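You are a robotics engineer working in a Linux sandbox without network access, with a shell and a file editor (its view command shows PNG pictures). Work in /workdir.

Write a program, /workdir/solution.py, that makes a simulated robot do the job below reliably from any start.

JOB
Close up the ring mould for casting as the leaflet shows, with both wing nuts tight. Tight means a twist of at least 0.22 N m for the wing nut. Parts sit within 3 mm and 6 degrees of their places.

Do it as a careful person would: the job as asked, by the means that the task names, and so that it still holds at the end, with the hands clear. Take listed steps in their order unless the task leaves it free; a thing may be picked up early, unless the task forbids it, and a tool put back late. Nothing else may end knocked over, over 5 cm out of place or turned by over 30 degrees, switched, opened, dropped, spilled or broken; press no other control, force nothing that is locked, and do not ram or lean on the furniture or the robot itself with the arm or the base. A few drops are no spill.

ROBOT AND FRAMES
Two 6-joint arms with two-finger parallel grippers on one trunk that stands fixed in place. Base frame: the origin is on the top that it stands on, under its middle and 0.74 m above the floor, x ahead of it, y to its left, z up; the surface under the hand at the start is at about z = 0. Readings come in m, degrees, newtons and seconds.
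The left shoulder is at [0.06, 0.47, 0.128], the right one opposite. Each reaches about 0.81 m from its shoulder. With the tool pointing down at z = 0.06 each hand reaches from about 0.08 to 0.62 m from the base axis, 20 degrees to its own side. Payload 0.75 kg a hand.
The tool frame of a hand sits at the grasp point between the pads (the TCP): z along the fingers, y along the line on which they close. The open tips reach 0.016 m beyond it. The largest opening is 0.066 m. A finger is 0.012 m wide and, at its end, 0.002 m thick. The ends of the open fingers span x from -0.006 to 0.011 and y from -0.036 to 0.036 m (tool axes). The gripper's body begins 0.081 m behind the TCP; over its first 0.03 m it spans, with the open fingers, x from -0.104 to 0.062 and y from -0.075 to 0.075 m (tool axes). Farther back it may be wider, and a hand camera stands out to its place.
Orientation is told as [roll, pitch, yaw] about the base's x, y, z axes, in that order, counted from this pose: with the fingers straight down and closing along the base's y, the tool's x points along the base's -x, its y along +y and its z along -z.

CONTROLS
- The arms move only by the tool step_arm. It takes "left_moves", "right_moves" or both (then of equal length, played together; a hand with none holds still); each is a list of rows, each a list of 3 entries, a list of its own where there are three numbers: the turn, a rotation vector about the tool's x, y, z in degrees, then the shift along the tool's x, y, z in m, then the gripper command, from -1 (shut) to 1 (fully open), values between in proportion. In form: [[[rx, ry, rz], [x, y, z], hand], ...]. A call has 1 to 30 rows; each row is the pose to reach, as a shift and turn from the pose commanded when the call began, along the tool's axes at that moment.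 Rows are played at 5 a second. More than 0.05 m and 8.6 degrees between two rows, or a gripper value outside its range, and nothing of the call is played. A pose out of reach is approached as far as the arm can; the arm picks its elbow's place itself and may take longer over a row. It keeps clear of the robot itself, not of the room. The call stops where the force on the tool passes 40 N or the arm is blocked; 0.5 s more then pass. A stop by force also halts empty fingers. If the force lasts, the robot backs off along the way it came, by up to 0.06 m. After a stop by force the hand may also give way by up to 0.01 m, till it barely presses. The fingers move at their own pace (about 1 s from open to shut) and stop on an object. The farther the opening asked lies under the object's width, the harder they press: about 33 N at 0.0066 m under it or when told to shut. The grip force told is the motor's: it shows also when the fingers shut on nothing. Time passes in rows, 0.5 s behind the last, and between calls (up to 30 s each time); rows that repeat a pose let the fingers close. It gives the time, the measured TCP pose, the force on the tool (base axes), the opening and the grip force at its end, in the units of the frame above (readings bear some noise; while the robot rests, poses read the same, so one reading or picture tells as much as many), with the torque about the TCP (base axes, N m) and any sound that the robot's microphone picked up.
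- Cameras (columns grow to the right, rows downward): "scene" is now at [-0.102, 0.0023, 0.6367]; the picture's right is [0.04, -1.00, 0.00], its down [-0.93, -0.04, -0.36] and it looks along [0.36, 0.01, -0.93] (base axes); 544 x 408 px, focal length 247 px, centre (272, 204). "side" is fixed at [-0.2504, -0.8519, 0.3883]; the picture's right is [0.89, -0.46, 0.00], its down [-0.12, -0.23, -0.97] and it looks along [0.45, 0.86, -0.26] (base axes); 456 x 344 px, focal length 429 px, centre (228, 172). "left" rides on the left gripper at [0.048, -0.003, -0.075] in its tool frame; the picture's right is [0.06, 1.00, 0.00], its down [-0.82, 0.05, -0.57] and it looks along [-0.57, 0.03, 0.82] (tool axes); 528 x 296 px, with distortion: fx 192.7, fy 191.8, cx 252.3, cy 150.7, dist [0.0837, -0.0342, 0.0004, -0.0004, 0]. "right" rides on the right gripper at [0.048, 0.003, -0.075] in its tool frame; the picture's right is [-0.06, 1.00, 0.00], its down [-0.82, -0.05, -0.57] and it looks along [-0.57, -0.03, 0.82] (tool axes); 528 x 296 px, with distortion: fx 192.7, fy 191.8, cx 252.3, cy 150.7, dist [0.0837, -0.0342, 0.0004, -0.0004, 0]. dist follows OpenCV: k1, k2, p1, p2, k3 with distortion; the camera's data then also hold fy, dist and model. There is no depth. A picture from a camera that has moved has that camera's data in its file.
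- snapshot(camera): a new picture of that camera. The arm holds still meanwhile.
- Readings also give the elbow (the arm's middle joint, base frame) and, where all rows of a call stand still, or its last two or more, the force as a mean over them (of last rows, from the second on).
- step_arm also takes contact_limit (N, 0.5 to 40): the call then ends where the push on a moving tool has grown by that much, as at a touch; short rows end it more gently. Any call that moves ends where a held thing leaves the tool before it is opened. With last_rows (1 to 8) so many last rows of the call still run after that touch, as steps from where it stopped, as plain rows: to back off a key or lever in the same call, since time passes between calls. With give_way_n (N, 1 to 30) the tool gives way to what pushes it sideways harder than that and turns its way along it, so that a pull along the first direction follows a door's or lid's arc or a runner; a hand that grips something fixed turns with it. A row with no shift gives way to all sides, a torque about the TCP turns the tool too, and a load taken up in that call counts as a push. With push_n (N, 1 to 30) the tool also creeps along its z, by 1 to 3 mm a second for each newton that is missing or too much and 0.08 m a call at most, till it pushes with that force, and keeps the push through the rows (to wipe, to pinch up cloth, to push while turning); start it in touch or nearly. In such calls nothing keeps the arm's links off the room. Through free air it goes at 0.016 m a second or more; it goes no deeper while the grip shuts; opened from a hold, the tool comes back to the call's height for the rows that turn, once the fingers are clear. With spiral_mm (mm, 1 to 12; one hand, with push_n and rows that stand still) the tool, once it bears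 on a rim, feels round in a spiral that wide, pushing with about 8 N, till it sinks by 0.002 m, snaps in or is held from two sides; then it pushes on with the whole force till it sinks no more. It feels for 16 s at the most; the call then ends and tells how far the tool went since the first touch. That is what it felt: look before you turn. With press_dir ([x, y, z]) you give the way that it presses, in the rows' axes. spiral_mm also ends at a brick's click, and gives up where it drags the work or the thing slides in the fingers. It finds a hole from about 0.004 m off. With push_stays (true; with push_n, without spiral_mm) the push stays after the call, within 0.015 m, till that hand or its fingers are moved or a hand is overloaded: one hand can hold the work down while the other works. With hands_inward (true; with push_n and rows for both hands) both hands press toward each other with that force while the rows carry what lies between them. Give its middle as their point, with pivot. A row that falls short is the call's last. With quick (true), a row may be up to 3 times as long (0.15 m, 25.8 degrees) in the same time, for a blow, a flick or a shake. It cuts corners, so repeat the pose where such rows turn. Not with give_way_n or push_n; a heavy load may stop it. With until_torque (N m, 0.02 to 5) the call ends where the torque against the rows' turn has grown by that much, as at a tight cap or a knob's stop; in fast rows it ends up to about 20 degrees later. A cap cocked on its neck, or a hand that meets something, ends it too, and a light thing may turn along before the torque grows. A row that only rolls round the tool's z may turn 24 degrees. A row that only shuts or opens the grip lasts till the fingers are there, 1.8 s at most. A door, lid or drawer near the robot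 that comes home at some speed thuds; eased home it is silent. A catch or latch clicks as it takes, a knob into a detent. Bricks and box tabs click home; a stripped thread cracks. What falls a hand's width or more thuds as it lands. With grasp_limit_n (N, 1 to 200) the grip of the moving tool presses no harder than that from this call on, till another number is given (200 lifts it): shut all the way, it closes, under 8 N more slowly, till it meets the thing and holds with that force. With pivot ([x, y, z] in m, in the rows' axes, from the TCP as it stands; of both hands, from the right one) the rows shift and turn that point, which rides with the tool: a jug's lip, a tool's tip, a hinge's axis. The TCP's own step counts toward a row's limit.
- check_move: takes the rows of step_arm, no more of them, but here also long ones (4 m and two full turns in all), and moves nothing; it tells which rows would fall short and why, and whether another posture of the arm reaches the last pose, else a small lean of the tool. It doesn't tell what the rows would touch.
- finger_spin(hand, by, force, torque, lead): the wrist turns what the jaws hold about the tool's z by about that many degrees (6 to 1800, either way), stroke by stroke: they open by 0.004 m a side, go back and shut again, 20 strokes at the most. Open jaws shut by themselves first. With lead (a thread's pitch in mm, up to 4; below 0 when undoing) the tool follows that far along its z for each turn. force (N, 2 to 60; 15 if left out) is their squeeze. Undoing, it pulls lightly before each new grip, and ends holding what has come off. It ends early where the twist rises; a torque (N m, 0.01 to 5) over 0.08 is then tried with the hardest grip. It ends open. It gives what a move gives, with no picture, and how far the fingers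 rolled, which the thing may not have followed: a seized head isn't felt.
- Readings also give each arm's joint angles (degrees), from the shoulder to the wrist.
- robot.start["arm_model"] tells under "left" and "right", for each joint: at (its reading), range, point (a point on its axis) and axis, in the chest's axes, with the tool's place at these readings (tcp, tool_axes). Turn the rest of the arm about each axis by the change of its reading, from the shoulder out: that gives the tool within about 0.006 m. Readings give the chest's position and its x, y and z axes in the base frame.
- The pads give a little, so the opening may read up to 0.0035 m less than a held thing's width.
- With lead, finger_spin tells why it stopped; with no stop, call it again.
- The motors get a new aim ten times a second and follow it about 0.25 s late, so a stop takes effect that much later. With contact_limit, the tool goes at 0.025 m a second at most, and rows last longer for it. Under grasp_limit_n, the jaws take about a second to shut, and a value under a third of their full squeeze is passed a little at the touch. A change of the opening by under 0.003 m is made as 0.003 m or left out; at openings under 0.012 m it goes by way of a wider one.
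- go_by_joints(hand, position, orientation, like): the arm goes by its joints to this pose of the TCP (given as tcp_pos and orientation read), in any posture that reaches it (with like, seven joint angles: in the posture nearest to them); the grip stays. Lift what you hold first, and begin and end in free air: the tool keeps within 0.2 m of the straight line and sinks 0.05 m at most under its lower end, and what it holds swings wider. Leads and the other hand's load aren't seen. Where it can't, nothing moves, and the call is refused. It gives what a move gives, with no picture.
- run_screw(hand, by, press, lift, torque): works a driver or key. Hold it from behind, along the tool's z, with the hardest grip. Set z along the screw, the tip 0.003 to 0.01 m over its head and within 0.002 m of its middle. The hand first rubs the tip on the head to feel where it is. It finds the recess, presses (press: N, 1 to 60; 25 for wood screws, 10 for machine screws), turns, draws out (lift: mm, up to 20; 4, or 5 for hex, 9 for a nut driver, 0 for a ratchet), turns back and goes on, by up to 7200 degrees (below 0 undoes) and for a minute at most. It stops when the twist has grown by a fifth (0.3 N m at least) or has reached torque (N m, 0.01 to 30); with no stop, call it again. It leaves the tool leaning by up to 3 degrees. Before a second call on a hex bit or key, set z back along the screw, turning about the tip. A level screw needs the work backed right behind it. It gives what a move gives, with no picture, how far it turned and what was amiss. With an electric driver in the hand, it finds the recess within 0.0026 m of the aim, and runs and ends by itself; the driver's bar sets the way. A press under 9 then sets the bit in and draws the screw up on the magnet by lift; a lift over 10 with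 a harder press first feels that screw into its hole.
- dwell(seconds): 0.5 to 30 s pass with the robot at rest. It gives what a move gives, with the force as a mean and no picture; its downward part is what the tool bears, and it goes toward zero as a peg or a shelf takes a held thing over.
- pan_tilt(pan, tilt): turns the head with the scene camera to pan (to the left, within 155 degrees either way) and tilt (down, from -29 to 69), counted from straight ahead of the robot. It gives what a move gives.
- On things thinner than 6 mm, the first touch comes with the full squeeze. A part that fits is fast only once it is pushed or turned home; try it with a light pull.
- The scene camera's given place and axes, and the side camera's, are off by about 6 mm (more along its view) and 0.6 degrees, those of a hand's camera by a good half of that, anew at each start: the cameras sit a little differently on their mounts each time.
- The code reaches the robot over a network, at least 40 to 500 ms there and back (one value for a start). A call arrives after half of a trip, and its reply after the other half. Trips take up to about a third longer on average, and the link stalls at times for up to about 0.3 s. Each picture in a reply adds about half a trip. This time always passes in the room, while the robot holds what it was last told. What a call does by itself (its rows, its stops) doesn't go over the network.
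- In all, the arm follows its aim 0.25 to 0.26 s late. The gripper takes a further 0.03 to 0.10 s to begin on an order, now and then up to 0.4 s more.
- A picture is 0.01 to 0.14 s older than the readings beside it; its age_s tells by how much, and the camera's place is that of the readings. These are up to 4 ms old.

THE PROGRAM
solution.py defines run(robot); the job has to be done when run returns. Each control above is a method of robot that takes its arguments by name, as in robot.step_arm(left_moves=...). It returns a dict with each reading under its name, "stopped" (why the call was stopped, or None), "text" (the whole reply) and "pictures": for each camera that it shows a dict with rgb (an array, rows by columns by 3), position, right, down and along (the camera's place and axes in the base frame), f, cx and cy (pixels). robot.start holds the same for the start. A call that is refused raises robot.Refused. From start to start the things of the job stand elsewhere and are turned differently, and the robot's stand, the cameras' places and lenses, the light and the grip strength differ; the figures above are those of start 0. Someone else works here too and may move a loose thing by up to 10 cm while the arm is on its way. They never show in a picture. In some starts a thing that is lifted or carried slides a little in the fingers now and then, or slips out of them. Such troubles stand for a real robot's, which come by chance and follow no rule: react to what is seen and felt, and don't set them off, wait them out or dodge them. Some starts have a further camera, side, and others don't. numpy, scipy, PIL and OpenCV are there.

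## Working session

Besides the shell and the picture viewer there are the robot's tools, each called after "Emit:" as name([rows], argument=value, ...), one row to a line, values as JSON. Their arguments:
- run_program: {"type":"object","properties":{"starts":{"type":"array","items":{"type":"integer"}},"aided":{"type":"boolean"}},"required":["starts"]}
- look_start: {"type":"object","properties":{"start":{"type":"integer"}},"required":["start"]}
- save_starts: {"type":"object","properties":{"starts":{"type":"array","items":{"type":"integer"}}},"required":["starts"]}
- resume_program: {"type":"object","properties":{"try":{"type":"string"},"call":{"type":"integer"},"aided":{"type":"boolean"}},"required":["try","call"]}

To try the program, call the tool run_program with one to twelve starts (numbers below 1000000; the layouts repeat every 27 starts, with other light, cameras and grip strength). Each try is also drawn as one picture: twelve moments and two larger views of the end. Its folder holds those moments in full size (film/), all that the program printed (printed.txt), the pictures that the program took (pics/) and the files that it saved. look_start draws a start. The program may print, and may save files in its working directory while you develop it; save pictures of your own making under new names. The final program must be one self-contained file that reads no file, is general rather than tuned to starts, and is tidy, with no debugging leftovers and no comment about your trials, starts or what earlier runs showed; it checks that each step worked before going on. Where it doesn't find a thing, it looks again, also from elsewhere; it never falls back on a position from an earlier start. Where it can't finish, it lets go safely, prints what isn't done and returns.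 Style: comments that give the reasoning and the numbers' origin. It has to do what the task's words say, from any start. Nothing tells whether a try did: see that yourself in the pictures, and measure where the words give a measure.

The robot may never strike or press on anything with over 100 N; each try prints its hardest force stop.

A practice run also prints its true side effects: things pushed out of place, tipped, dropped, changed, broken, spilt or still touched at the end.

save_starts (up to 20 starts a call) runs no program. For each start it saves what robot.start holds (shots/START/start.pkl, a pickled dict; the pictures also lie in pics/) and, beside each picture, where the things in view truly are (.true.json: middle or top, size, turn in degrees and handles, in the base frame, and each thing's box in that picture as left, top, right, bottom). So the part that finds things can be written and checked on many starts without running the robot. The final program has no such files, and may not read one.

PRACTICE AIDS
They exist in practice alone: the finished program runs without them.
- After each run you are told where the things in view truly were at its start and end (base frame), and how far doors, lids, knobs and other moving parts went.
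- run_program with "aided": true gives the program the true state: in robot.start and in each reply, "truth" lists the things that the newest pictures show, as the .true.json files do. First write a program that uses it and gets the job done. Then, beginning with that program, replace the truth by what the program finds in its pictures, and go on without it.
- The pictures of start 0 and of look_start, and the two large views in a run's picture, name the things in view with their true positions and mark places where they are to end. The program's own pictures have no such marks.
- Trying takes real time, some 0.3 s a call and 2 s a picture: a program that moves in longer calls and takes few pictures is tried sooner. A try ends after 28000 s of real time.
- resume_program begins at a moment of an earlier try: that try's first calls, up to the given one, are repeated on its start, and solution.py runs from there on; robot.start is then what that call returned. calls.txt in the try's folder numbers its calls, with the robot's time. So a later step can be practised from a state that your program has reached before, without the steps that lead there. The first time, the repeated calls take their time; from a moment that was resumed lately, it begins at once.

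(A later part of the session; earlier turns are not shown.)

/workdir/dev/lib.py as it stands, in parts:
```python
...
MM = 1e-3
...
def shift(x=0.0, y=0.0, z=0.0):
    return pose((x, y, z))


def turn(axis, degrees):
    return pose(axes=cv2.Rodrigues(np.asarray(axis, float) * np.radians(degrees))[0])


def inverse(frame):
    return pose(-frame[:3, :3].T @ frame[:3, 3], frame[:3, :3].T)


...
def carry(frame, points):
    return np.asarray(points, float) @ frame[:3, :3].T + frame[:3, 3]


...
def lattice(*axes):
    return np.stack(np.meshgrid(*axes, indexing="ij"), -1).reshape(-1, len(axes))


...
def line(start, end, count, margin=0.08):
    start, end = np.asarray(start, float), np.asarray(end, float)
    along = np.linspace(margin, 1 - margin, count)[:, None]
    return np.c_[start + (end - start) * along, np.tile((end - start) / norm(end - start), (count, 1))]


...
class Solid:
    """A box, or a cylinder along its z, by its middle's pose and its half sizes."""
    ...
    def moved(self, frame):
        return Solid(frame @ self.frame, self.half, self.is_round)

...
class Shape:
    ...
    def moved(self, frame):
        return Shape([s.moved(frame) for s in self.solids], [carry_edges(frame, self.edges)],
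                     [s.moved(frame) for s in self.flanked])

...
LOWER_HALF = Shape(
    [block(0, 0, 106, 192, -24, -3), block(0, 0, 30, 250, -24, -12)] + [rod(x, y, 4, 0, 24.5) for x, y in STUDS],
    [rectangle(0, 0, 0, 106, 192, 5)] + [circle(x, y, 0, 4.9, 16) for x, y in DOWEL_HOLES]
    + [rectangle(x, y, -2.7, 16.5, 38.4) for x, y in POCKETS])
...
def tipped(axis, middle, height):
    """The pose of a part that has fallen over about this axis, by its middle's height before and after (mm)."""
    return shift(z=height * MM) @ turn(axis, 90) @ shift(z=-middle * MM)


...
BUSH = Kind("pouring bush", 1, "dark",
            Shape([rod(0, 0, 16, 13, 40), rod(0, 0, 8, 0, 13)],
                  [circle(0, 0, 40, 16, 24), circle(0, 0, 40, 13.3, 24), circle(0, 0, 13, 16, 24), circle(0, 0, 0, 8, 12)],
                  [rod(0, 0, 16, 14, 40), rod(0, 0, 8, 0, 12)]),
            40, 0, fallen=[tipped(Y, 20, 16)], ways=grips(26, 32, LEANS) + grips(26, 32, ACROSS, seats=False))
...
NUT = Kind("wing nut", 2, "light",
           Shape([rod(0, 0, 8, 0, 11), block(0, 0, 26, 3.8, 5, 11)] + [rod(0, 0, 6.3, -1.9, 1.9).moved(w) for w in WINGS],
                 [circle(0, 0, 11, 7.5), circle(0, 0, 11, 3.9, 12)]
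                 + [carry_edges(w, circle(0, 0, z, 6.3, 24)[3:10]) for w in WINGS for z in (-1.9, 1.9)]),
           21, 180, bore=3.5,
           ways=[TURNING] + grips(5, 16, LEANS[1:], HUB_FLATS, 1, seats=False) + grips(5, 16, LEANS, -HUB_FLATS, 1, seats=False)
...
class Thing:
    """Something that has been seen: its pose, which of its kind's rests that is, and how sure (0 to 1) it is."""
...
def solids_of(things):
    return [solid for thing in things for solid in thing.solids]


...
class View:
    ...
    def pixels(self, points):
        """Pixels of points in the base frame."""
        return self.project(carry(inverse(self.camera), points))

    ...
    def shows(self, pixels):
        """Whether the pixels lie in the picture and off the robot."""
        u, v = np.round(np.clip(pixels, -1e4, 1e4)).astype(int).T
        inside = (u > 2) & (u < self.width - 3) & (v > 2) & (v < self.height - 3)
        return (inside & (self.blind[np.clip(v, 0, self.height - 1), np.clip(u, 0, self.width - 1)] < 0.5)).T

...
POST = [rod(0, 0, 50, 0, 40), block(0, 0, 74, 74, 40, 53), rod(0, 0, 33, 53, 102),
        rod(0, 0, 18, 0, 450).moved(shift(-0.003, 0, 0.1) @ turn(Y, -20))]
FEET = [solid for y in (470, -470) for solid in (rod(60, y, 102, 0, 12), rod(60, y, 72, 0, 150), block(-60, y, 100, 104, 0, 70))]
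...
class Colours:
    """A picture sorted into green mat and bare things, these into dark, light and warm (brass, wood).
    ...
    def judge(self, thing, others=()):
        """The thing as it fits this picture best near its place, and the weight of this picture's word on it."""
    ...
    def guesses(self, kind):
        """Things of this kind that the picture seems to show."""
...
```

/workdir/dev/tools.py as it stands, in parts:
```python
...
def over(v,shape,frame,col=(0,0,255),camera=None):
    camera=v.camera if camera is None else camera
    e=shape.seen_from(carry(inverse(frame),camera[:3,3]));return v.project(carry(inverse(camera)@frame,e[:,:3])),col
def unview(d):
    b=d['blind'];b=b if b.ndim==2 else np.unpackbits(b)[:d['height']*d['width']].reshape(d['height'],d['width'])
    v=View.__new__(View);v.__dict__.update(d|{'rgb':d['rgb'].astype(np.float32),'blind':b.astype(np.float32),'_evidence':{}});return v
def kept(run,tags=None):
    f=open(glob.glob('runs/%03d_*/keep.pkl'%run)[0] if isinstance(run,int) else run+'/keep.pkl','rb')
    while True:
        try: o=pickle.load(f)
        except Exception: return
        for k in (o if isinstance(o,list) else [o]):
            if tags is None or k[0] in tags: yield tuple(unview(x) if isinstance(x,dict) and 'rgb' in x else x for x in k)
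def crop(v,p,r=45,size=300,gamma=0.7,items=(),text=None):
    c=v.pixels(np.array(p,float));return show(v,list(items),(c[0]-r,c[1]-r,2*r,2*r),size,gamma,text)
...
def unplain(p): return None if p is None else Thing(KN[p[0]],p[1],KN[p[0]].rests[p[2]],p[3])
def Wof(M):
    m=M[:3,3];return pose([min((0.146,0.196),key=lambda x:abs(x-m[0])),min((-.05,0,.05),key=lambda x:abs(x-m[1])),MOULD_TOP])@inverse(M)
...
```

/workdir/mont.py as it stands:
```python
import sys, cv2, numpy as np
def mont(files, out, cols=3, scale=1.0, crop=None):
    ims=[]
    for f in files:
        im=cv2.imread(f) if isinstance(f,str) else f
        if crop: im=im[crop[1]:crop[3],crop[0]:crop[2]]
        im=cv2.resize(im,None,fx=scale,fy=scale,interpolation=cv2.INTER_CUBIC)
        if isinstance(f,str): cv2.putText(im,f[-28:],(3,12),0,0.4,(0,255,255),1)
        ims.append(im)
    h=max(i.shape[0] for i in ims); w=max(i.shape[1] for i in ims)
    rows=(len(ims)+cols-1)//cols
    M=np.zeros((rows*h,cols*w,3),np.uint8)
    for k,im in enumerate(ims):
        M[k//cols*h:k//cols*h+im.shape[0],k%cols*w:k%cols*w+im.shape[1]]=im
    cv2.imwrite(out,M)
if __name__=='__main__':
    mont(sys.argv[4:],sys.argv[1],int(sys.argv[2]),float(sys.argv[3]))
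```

Emit:
run_program(starts=[9,14,23,25], aided=true)

```text
start 9: the program ran to its end; ended at 484 s after 207 calls; force stops 0; side effects: none; picture: runs/031_start9/film.png
truly, at the start (base frame, m): dowel pin middle [0.049, 0.141, 0.016], turned -43.0 degrees; dowel pin middle [0.195, 0.259, 0.016], turned 125.0 degrees; slot core middle [0.344, 0.188, 0.015], turned -122.0 degrees; slot core middle [0.169, 0.213, 0.015], turned -154.0 degrees; slot core middle [0.41, 0.278, 0.015], turned -152.0 degrees; slot core middle [0.353, 0.103, 0.015], turned 110.0 degrees; upper mould half middle [0.23, -0.233, 0.017], turned -126.0 degrees; pouring bush middle [0.263, 0.188, 0.02], turned 22.0 degrees; thick washer middle [0.049, 0.095, 0.003], turned -72.0 degrees; thick washer middle [0.341, -0.011, 0.003], turned 49.0 degrees; wing nut middle [0.112, -0.007, 0.011], turned -133.0 degrees; wing nut middle [-0.002, -0.138, 0.011], turned 137.0 degrees; mould leaflet middle [0.493, 0.011, 0.133], turned -87.0 degrees; dowel holder middle [0.256, 0.32, 0.008], turned -90.0 degrees; aluminium ingot middle [0.501, 0.395, 0.016], turned 3.0 degrees; aluminium ingot middle [0.496, 0.47, 0.016], turned -2.0 degrees
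truly, at the end (base frame, m): dowel pin middle [0.056, 0.144, 0.005], turned -69.0 degrees; dowel pin middle [0.187, 0.265, 0.005], turned 51.0 degrees; slot core middle [0.344, 0.188, 0.015], turned -122.0 degrees; slot core middle [0.168, 0.213, 0.015], turned -153.0 degrees; slot core middle [0.41, 0.278, 0.015], turned -152.0 degrees; slot core middle [0.353, 0.103, 0.015], turned 110.0 degrees; upper mould half middle [0.23, -0.233, 0.017], turned -126.0 degrees; pouring bush middle [0.212, 0.22, 0.016], turned 77.0 degrees; thick washer middle [0.049, 0.095, 0.003], turned -72.0 degrees; thick washer middle [0.337, -0.016, 0.003], turned 67.0 degrees; wing nut middle [0.1, 0.064, 0.011], turned 116.0 degrees; wing nut middle [0.012, -0.192, 0.011], turned 139.0 degrees; dowel holder middle [0.256, 0.32, 0.008], turned -90.0 degrees; aluminium ingot middle [0.496, 0.47, 0.016], turned -2.0 degrees; aluminium ingot middle [0.501, 0.395, 0.016], turned 3.0 degrees
washer lean 1 (array([-2., -7.]), 0.003, 54.0, 0)
washer lean 0 (array([-1.,  0.]), 0.003, 67.0, 0)
dowel pin lean 0 (array([6., 4.]), 0.005, -69.0, 90)
dowel pin lean 0 (array([-8.,  7.]), 0.005, 51.0, 90)
pouring bush lean 0 (array([-50.,  32.]), 0.016, 77.0, 90)
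wing nut lean 0 (array([1., 0.]), 0.011, -133.0, 0)
wing nut lean 0 (array([-13.,  72.]), 0.011, 116.0, 0)
wing nut lean 0 (array([-2.,  2.]), 0.011, 137.0, 0)
wing nut lean 0 (array([-1.,  3.]), 0.011, 138.0, 0)
wing nut lean 0 (array([ 1., -1.]), 0.011, 138.0, 0)
the wing nut isn't where it was

start 14: the program ran to its end; ended at 1667 s after 625 calls; force stops 0; side effects: none; picture: runs/031_start14/film.png
truly, at the start (base frame, m): dowel pin middle [0.383, 0.324, 0.016], turned -128.0 degrees; slot core middle [0.08, 0.216, 0.015], turned 140.0 degrees; slot core middle [0.29, 0.088, 0.015], turned 173.0 degrees; slot core middle [0.179, 0.126, 0.015], turned 8.0 degrees; slot core middle [0.028, 0.105, 0.015], turned -73.0 degrees; upper mould half middle [0.224, -0.353, 0.017], turned -88.0 degrees; pouring bush middle [0.085, -0.04, 0.02], turned -4.0 degrees; thick washer middle [0.319, 0.182, 0.003], turned 39.0 degrees; thick washer middle [0.009, -0.233, 0.003], turned 92.0 degrees; wing nut middle [0.299, -0.12, 0.011], turned -110.0 degrees; wing nut middle [0.242, -0.176, 0.011], turned 54.0 degrees; mould leaflet middle [0.468, 0.045, 0.133], turned -88.0 degrees; dowel holder middle [0.256, 0.27, 0.008], turned -90.0 degrees; aluminium ingot middle [0.501, 0.345, 0.016], turned 3.0 degrees; aluminium ingot middle [0.496, 0.42, 0.016], turned -2.0 degrees
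truly, at the end (base frame, m): dowel pin middle [0.394, 0.315, 0.005], turned -137.0 degrees; dowel pin middle [0.029, 0.167, 0.005], turned 39.0 degrees; slot core middle [0.08, 0.216, 0.015], turned 140.0 degrees; slot core middle [0.29, 0.088, 0.015], turned 173.0 degrees; slot core middle [0.179, 0.126, 0.015], turned 8.0 degrees; slot core middle [0.028, 0.105, 0.015], turned -73.0 degrees; upper mould half middle [0.224, -0.353, 0.017], turned -88.0 degrees; pouring bush middle [-0.046, -0.058, 0.016], turned 161.0 degrees; thick washer middle [0.319, 0.182, 0.003], turned 39.0 degrees; thick washer middle [0.01, -0.233, 0.003], turned 95.0 degrees; wing nut middle [0.276, -0.12, 0.011], turned -138.0 degrees; wing nut middle [0.252, -0.185, 0.008], turned 58.0 degrees; dowel holder middle [0.256, 0.27, 0.008], turned -90.0 degrees; mould leaflet middle [0.468, 0.045, 0.133], turned -88.0 degrees; raw d-ring middle [0.303, -0.675, 0.027], turned -90.0 degrees; raw rectangle ring middle [0.26, -0.675, 0.025], turned -90.0 degrees
washer lean 0 (array([ 0., -1.]), 0.003, 94.0, 0)
washer lean 0 (array([ 0., -1.]), 0.003, 95.0, 0)
dowel pin lean 0 (array([-12.,  15.]), 0.005, 39.0, 90)
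dowel pin lean 15 (array([10., -8.]), 0.005, -137.0, 90)
pouring bush lean 15 (array([-104.,  -27.]), 0.016, -20.0, 90)
wing nut lean 0 (array([1., 0.]), 0.011, 53.0, 0)
wing nut lean 0 (array([10., -9.]), 0.008, 58.0, 90)
wing nut lean 1 (array([ 2., -1.]), 0.011, -104.0, 0)
wing nut lean 1 (array([-23.,   2.]), 0.011, -138.0, 0)
wing nut lean 0 (array([ 1., -0.]), 0.011, -138.0, 0)
wing nut lean 1 (array([-0., -2.]), 0.011, -138.0, 0)

start 23: the program ran to its end; ended at 509 s after 233 calls; force stops 0; side effects: none; picture: runs/031_start23/film.png
truly, at the start (base frame, m): dowel pin middle [0.002, 0.267, 0.016], turned -113.0 degrees; dowel pin middle [0.268, 0.181, 0.016], turned -153.0 degrees; slot core middle [0.099, 0.256, 0.015], turned -72.0 degrees; slot core middle [0.045, 0.106, 0.015], turned -168.0 degrees; slot core middle [0.269, 0.365, 0.015], turned 98.0 degrees; slot core middle [-0.064, 0.218, 0.015], turned -84.0 degrees; upper mould half middle [0.244, -0.343, 0.017], turned 12.0 degrees; pouring bush middle [0.234, 0.13, 0.02], turned -92.0 degrees; thick washer middle [0.028, -0.095, 0.003], turned -140.0 degrees; thick washer middle [0.028, -0.325, 0.003], turned -81.0 degrees; wing nut middle [0.007, -0.219, 0.011], turned 36.0 degrees; wing nut middle [0.306, -0.081, 0.011], turned 122.0 degrees; aluminium ingot middle [0.446, 0.42, 0.016], turned -2.0 degrees; aluminium ingot middle [0.451, 0.345, 0.016], turned 3.0 degrees; raw d-ring middle [0.253, -0.675, 0.027], turned -90.0 degrees; raw rectangle ring middle [0.21, -0.675, 0.025], turned -90.0 degrees
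truly, at the end (base frame, m): dowel pin middle [-0.003, 0.28, 0.005], turned -161.0 degrees; dowel pin middle [0.268, 0.181, 0.016], turned -153.0 degrees; slot core middle [0.099, 0.256, 0.015], turned -72.0 degrees; slot core middle [0.045, 0.106, 0.015], turned -168.0 degrees; slot core middle [0.269, 0.365, 0.015], turned 98.0 degrees; slot core middle [-0.064, 0.218, 0.015], turned -84.0 degrees; upper mould half middle [0.244, -0.343, 0.017], turned 12.0 degrees; pouring bush middle [0.24, 0.167, 0.016], turned 8.0 degrees; thick washer middle [0.029, -0.091, 0.003], turned -134.0 degrees; thick washer middle [0.028, -0.325, 0.003], turned -81.0 degrees; wing nut middle [0.007, -0.219, 0.011], turned 45.0 degrees; wing nut middle [0.306, -0.081, 0.011], turned 122.0 degrees; aluminium ingot middle [0.446, 0.42, 0.016], turned -2.0 degrees; dowel holder middle [0.206, 0.271, 0.008], turned -90.0 degrees; aluminium ingot middle [0.451, 0.345, 0.016], turned 3.0 degrees
washer lean 15 (array([-1.,  4.]), 0.003, -134.0, 0)
washer lean 15 (array([-0.,  1.]), 0.003, -134.0, 0)
dowel pin lean 0 (array([ 1., -0.]), 0.016, -127.0, 0)
dowel pin lean 1 (array([-5., 13.]), 0.005, -161.0, 90)
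pouring bush lean 0 (array([ 6., 37.]), 0.016, 8.0, 90)
wing nut lean 0 (array([-2.,  1.]), 0.011, 41.0, 0)
wing nut lean 0 (array([-2., -1.]), 0.011, 45.0, 0)
wing nut lean 0 (array([-0.,  1.]), 0.011, 45.0, 0)
wing nut lean 0 (array([1., 0.]), 0.011, 45.0, 0)
wing nut lean 0 (array([ 0., -1.]), 0.011, 45.0, 0)
wing nut lean 0 (array([-0.,  1.]), 0.011, 45.0, 0)

start 25: the program ran to its end; ended at 1621 s after 605 calls; force stops 0; side effects: none; picture: runs/031_start25/film.png
truly, at the start (base frame, m): dowel pin middle [0.283, 0.153, 0.016], turned 59.0 degrees; dowel pin middle [0.289, -0.005, 0.016], turned -126.0 degrees; slot core middle [0.079, 0.142, 0.015], turned -77.0 degrees; slot core middle [0.334, 0.0, 0.015], turned 87.0 degrees; slot core middle [0.152, 0.315, 0.015], turned -68.0 degrees; slot core middle [0.146, 0.226, 0.015], turned 100.0 degrees; upper mould half middle [0.209, -0.283, 0.017], turned -23.0 degrees; pouring bush middle [0.008, 0.087, 0.02], turned 141.0 degrees; thick washer middle [0.212, 0.153, 0.003], turned -101.0 degrees; thick washer middle [0.229, -0.146, 0.003], turned -2.0 degrees; wing nut middle [0.075, -0.088, 0.011], turned -74.0 degrees; wing nut middle [0.049, -0.177, 0.011], turned 76.0 degrees; mould leaflet middle [0.513, -0.109, 0.133], turned -90.0 degrees; dowel holder middle [0.256, 0.27, 0.008], turned -90.0 degrees; aluminium ingot middle [0.501, 0.345, 0.016], turned 3.0 degrees
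truly, at the end (base frame, m): dowel pin middle [0.298, 0.163, 0.005], turned 116.0 degrees; dowel pin middle [0.279, 0.01, 0.005], turned -146.0 degrees; slot core middle [0.079, 0.142, 0.015], turned -77.0 degrees; slot core middle [0.334, 0.0, 0.015], turned 87.0 degrees; slot core middle [0.152, 0.315, 0.015], turned -68.0 degrees; slot core middle [0.146, 0.226, 0.015], turned 100.0 degrees; upper mould half middle [0.209, -0.283, 0.017], turned -23.0 degrees; pouring bush middle [-0.029, 0.068, 0.016], turned 123.0 degrees; thick washer middle [0.204, 0.155, 0.003], turned -99.0 degrees; thick washer middle [0.232, -0.14, 0.003], turned -4.0 degrees; wing nut middle [0.075, -0.088, 0.011], turned -74.0 degrees; wing nut middle [0.047, -0.173, 0.011], turned 75.0 degrees; dowel holder middle [0.256, 0.27, 0.008], turned -90.0 degrees; aluminium ingot middle [0.496, 0.42, 0.016], turned -2.0 degrees; aluminium ingot middle [0.501, 0.345, 0.016], turned 3.0 degrees
washer lean 0 (array([4., 6.]), 0.003, -4.0, 0)
washer lean 0 (array([-8.,  2.]), 0.003, -99.0, 0)
dowel pin lean 0 (array([-10.,  15.]), 0.005, -146.0, 90)
dowel pin lean 1 (array([15., 10.]), 0.005, 116.0, 90)
pouring bush lean 15 (array([-36., -19.]), 0.016, 123.0, 90)
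wing nut lean 0 (array([ 0., -0.]), 0.011, 76.0, 0)
wing nut lean 0 (array([0., 1.]), 0.011, 74.0, 0)
wing nut lean 0 (array([-1.,  2.]), 0.011, 75.0, 0)
wing nut lean 1 (array([-1.,  0.]), 0.011, 75.0, 0)
wing nut lean 0 (array([-2.,  2.]), 0.011, 75.0, 0)
wing nut lean 0 (array([-0.,  0.]), 0.011, 75.0, 0)
```

```bash
cd /workdir && cat > dev/t61.py <<'EOF'
from tools import *
ims=[]
def colours_of(v,M,fixed,rob):
    return Colours(v,POST+FEET+LOWER_HALF.moved(M).solids+solids_of([unplain(p) for p in fixed])+[Solid(*s) for s in rob])
for run in ('030_start20','031_start14','031_start25'):
  n=0
  for i,(_,v,loose,fixed,T,M,rob) in enumerate(kept('runs/'+run,('take',))):
    b=[t for t in T if t['name']=='pouring bush' and t['tilt']>45 and norm(t['centre'][:2])<.1]
    if not b: continue
    b=b[0];fr=inverse(Wof(M))@shift(*b['centre'][:2])@turn(Z,b['yaw']+90)@BUSH.rests[1].frame
    th=Thing(BUSH,fr,BUSH.rests[1]);p=th.middle;d=norm(v.camera[:3,3]-p)
    if d<.36 and v.shows(v.pixels(p[None]))[0]:
        c=colours_of(v,M,fixed,rob);t,w=c.judge(th);g=list(c.guesses(BUSH))
        print(run,i,'d %.2f mark %.2f w %.2f'%(d,t.mark,w),[(np.round(x.middle*1e3),round(x.mark,2)) for x in g],[round(p[3],2) for p in loose if 'bush' in p[0]])
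        n+=1
        if n<=4:
            im=crop(v,p,50,240,items=[over(v,BUSH.shape,fr)],text='%d %.2f'%(i,d));ims.append(im)
            v2=unview(v.__dict__|{'rgb':np.dstack([c.tones['dark']*255,c.hidden*120,c.tones['light']*255])});ims.append(crop(v2,p,50,240,1))
mont(ims,'v/a.png',6)
EOF
python3 dev/t61.py; grep -c "take_in" runs/031_start14/log.txt; grep surveyed runs/031_start14/log.txt | cut -c1-250 | tail -4;  grep surveyed runs/031_start25/log.txt | cut -c1-250 | tail -3
```

```text
030_start20 19 d 0.26 mark 0.31 w 0.01 [] []
030_start20 21 d 0.28 mark 0.08 w 0.00 [] []
030_start20 30 d 0.29 mark 0.04 w 0.00 [] []
030_start20 35 d 0.33 mark 0.00 w 0.00 [] []
030_start20 41 d 0.30 mark 0.00 w 0.00 [] []
030_start20 48 d 0.25 mark 0.25 w 0.00 [] []
030_start20 57 d 0.36 mark 0.47 w 0.00 [] []
030_start20 64 d 0.34 mark 0.00 w 0.00 [] []
030_start20 77 d 0.26 mark 0.34 w 0.00 [] []
030_start20 103 d 0.32 mark 0.00 w 0.00 [] []
030_start20 114 d 0.26 mark 0.30 w 0.00 [] []
030_start20 126 d 0.34 mark 0.00 w 0.00 [] []
031_start14 35 d 0.31 mark 0.00 w 0.00 [] []
031_start14 36 d 0.32 mark 0.00 w 0.00 [] []
031_start14 40 d 0.35 mark 0.00 w 0.00 [] []
031_start14 48 d 0.29 mark 0.00 w 0.00 [(array([  10., -235.,   20.]), np.float64(0.53))] []
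031_start14 52 d 0.34 mark 0.00 w 0.00 [] []
031_start14 59 d 0.28 mark 0.00 w 0.00 [] []
031_start14 69 d 0.34 mark 0.00 w 0.00 [] []
031_start14 77 d 0.29 mark 0.00 w 0.00 [] []
031_start14 88 d 0.32 mark 0.00 w 0.00 [] []
031_start14 106 d 0.34 mark 0.00 w 0.00 [] []
031_start14 113 d 0.29 mark 0.00 w 0.00 [] []
031_start14 122 d 0.32 mark 0.00 w 0.00 [] []
031_start14 140 d 0.34 mark 0.00 w 0.00 [] []
031_start14 146 d 0.29 mark 0.00 w 0.00 [] []
031_start25 20 d 0.28 mark 0.57 w 0.72 [(array([-36.,  69.,  16.]), np.float64(0.58)), (array([-46.,  64.,  16.]), np.float64(0.52))] []
031_start25 26 d 0.33 mark 0.31 w 0.35 [] []
031_start25 33 d 0.24 mark 0.52 w 0.86 [(array([-36.,  71.,  16.]), np.float64(0.52))] []
031_start25 41 d 0.28 mark 0.29 w 0.36 [] []
031_start25 45 d 0.30 mark 0.14 w 0.00 [] []
031_start25 58 d 0.28 mark 0.31 w 0.30 [] []
031_start25 62 d 0.30 mark 0.05 w 0.00 [] []
031_start25 75 d 0.28 mark 0.34 w 0.29 [] []
031_start25 79 d 0.30 mark 0.18 w 0.00 [] []
031_start25 93 d 0.28 mark 0.31 w 0.32 [] []
031_start25 101 d 0.30 mark 0.42 w 0.04 [] []
031_start25 111 d 0.28 mark 0.67 w 0.73 [(array([-36.,  70.,  16.]), np.float64(0.67)), (array([-45.,  63.,  16.]), np.float64(0.57))] [np.float64(0.58)]
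031_start25 117 d 0.28 mark 0.32 w 0.40 [] []
031_start25 126 d 0.28 mark 0.34 w 0.32 [] []
031_start25 129 d 0.30 mark 0.21 w 0.00 [] []
151
surveyed ['half(218,-351)0.75', 'core(75,217)1.07', 'wash(5,-231)1.05', 'core(22,106)1.05', 'core(174,127)1.04', 'core(285,88)1.04', 'wash(313,183)0.98', 'nut(295,-120)0.96', 'pinL(25,168)0.89', 'pin(246,-196)0.80', 'nut(252,-175)0.60']
surveyed ['half(218,-351)0.64', 'core(74,217)1.06', 'core(22,106)1.05', 'core(285,88)1.05', 'wash(5,-231)1.04', 'core(174,127)1.04', 'wash(314,183)0.95', 'nut(271,-118)0.94', 'pinL(25,168)0.90', 'pinL(390,315)0.71']
surveyed ['half(217,-350)0.72', 'wash(5,-231)1.05', 'core(174,127)1.04', 'core(74,217)1.02', 'core(285,88)1.02', 'core(22,107)1.00', 'nut(271,-118)0.95', 'wash(314,182)0.91', 'pinL(26,167)0.85', 'pinL(390,315)0.82']
surveyed ['half(217,-350)0.62', 'core(285,88)1.07', 'core(75,217)1.06', 'core(22,106)1.05', 'core(174,127)1.04', 'wash(5,-231)1.03', 'wash(313,182)1.00', 'nut(270,-120)0.93', 'pinL(26,168)0.88', 'pinL(390,315)0.84']
surveyed ['half(199,-282)0.64', 'core(74,144)1.07', 'core(141,228)1.06', 'core(148,316)1.05', 'core(329,2)1.04', 'wash(199,156)0.97', 'wash(225,-139)0.97', 'pinL(293,164)0.96', 'nut(69,-86)0.92', 'nut(43,-173)0.89', 'pinL(274,12)0.80']
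surveyed ['half(199,-281)0.82', 'core(141,228)1.10', 'core(74,144)1.09', 'core(329,2)1.08', 'core(147,316)1.02', 'wash(199,157)1.02', 'wash(225,-139)0.98', 'nut(41,-171)0.97', 'nut(69,-86)0.92', 'pinL(292,164)0.96', 'pinL(274,12)0.84']
surveyed ['half(198,-281)0.74', 'core(141,228)1.10', 'core(74,144)1.07', 'core(328,2)1.05', 'core(148,316)1.04', 'nut(69,-86)0.96', 'pinL(292,164)0.99', 'nut(41,-171)0.94', 'wash(225,-139)0.93', 'wash(198,156)0.90', 'pinL(274,12)0.84']
```

View /workdir/v/a.png

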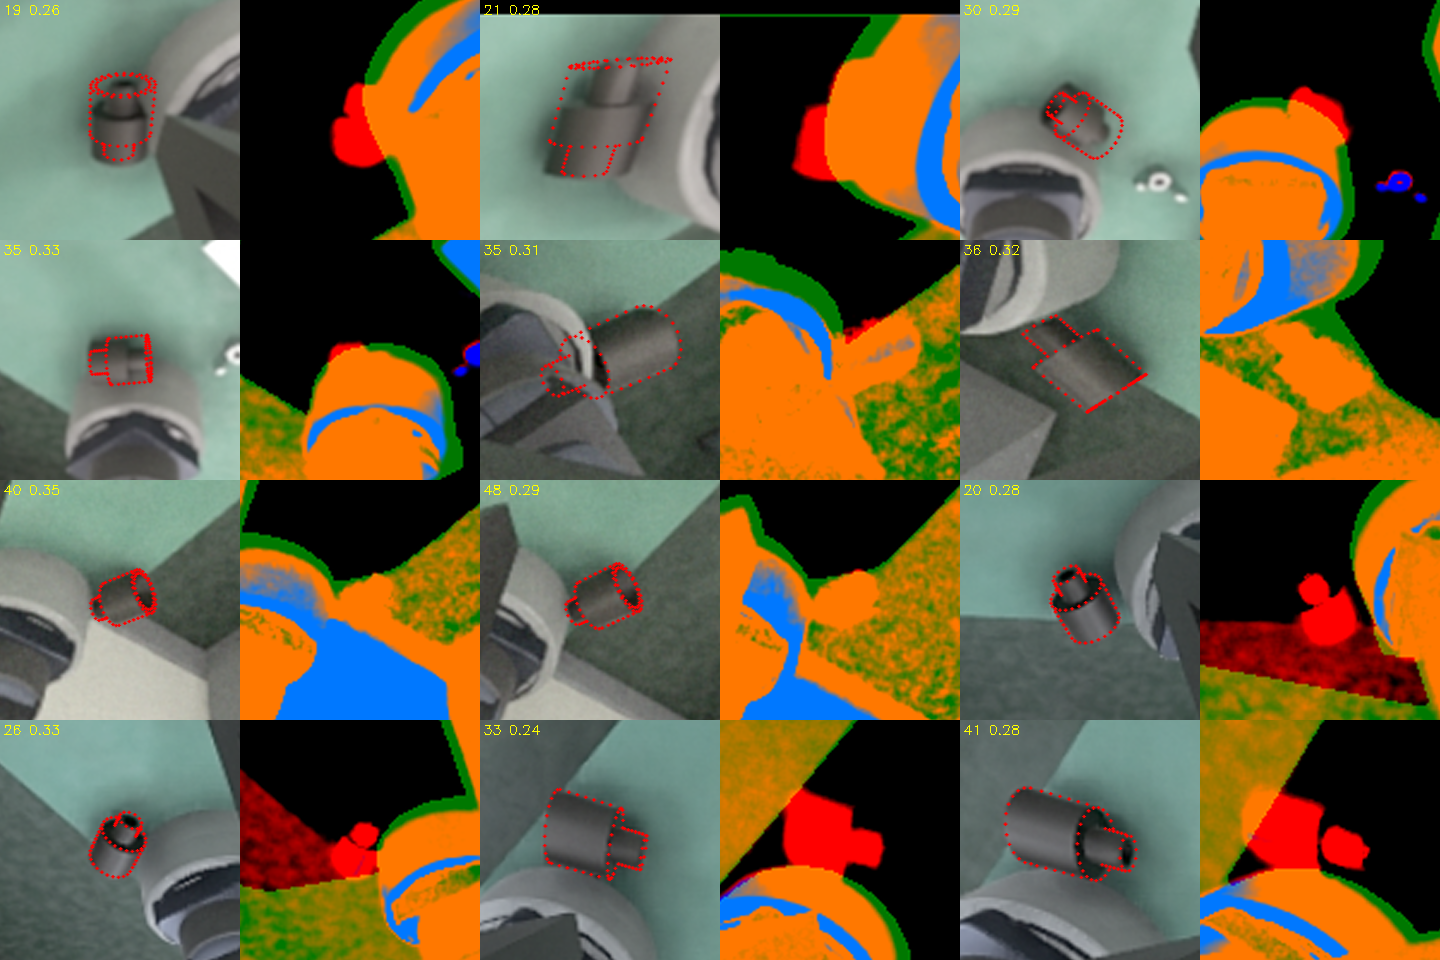

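```bash
cd /workdir && cat > dev/t62.py <<'EOF'
from tools import *
ims=[]
for i,(_,v,loose,fixed,T,M,rob) in enumerate(kept('runs/031_start14',('take',))):
    b=[t for t in T if t['name']=='wing nut' and t['tilt']>45]
    if not b: continue
    b=b[0];p=carry(inverse(Wof(M)),b['centre']);d=norm(v.camera[:3,3]-p)
    if d<.29 and v.shows(v.pixels(p[None]))[0]:
        fr=inverse(Wof(M))@shift(*b['centre'][:2])@turn(Z,b['yaw'])@tipped(X,10.5,8)
        ims.append((d,crop(v,p,6/d,240,text='%d %.2f'%(i,d)),crop(v,p,6/d,240,items=[over(v,NUT.shape,fr)])))
print(b,len(ims))
ims.sort(key=lambda x:x[0])
mont([x for im in ims[:9] for x in im[1:]],'v/a.png',6)
EOF
python3 dev/t62.py
```

```text
{'name': 'wing nut', 'centre': [0.252, -0.185, 0.008], 'size': [0.041, 0.018, 0.021], 'yaw': 58.0, 'tilt': 90, 'foot_top_z': [-0.006, 0.023]} 18
```

View /workdir/v/a.png

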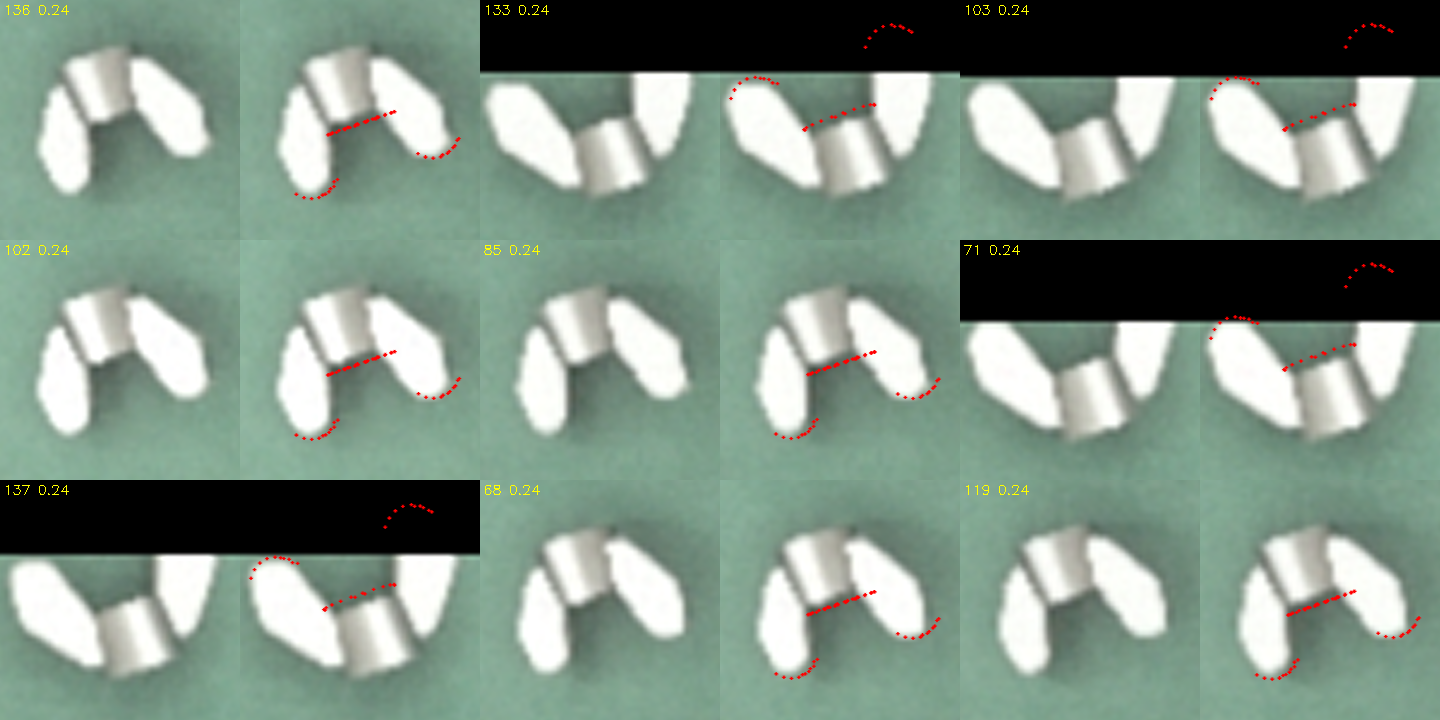

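```bash
cd /workdir && cat > dev/t63.py <<'EOF'
from tools import *
ims=[];acc=[]
for i,(_,v,loose,fixed,T,M,rob) in enumerate(kept('runs/031_start14',('take',))):
    b=[t for t in T if t['name']=='wing nut' and t['tilt']>45]
    if not b: continue
    b=b[0];p=carry(inverse(Wof(M)),b['centre']);d=norm(v.camera[:3,3]-p)
    if d<.29 and v.shows(v.pixels(p[None]+lattice([-.02,.02],[-.02,.02],[0]))).all():
        fr=inverse(Wof(M))@shift(*b['centre'][:2])@turn(Z,b['yaw'])@tipped(X,10.5,8)
        g=lattice(np.arange(27,-6,-.1),np.arange(-25,25,.1))
        px=v.pixels(carry(fr,np.c_[g[:,1],np.full(len(g),1.9),g[:,0]]*MM)).reshape(330,500,2)
        im=cv2.remap(v.rgb,px.astype(np.float32),None,cv2.INTER_CUBIC)[...,::-1].clip(0,255).astype(np.uint8).copy()
        for x in range(-20,21,5): cv2.line(im,(250+x*10,0),(250+x*10,330),(0,0,255) if x==0 else (90,90,90),1)
        for z in range(-5,26,5): cv2.line(im,(0,270-z*10),(500,270-z*10),(0,0,255) if z==0 else (90,90,90),1)
        if not ims or norm(last-v.camera[:3,3])>.01: ims.append(im);print(i,d,carry(inverse(fr),v.camera[:3,3]))
        last=v.camera[:3,3]
mont(ims[:6],'v/a.png',3)
EOF
python3 dev/t63.py
```

```text
67 0.25535885672675285 [0.06 0.23 0.09]
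76 0.28700755442685283 [-0.08  0.23  0.16]
84 0.2546853755337864 [0.06 0.23 0.09]
86 0.2443244749472383 [-0.01  0.24  0.08]
101 0.25569999596545445 [0.06 0.23 0.1 ]
114 0.28670127512565224 [-0.08  0.23  0.15]
118 0.2570923258259778 [0.05 0.24 0.1 ]
127 0.24975604172875068 [-0.06  0.23  0.07]
135 0.25734558080311637 [0.06 0.24 0.1 ]
```

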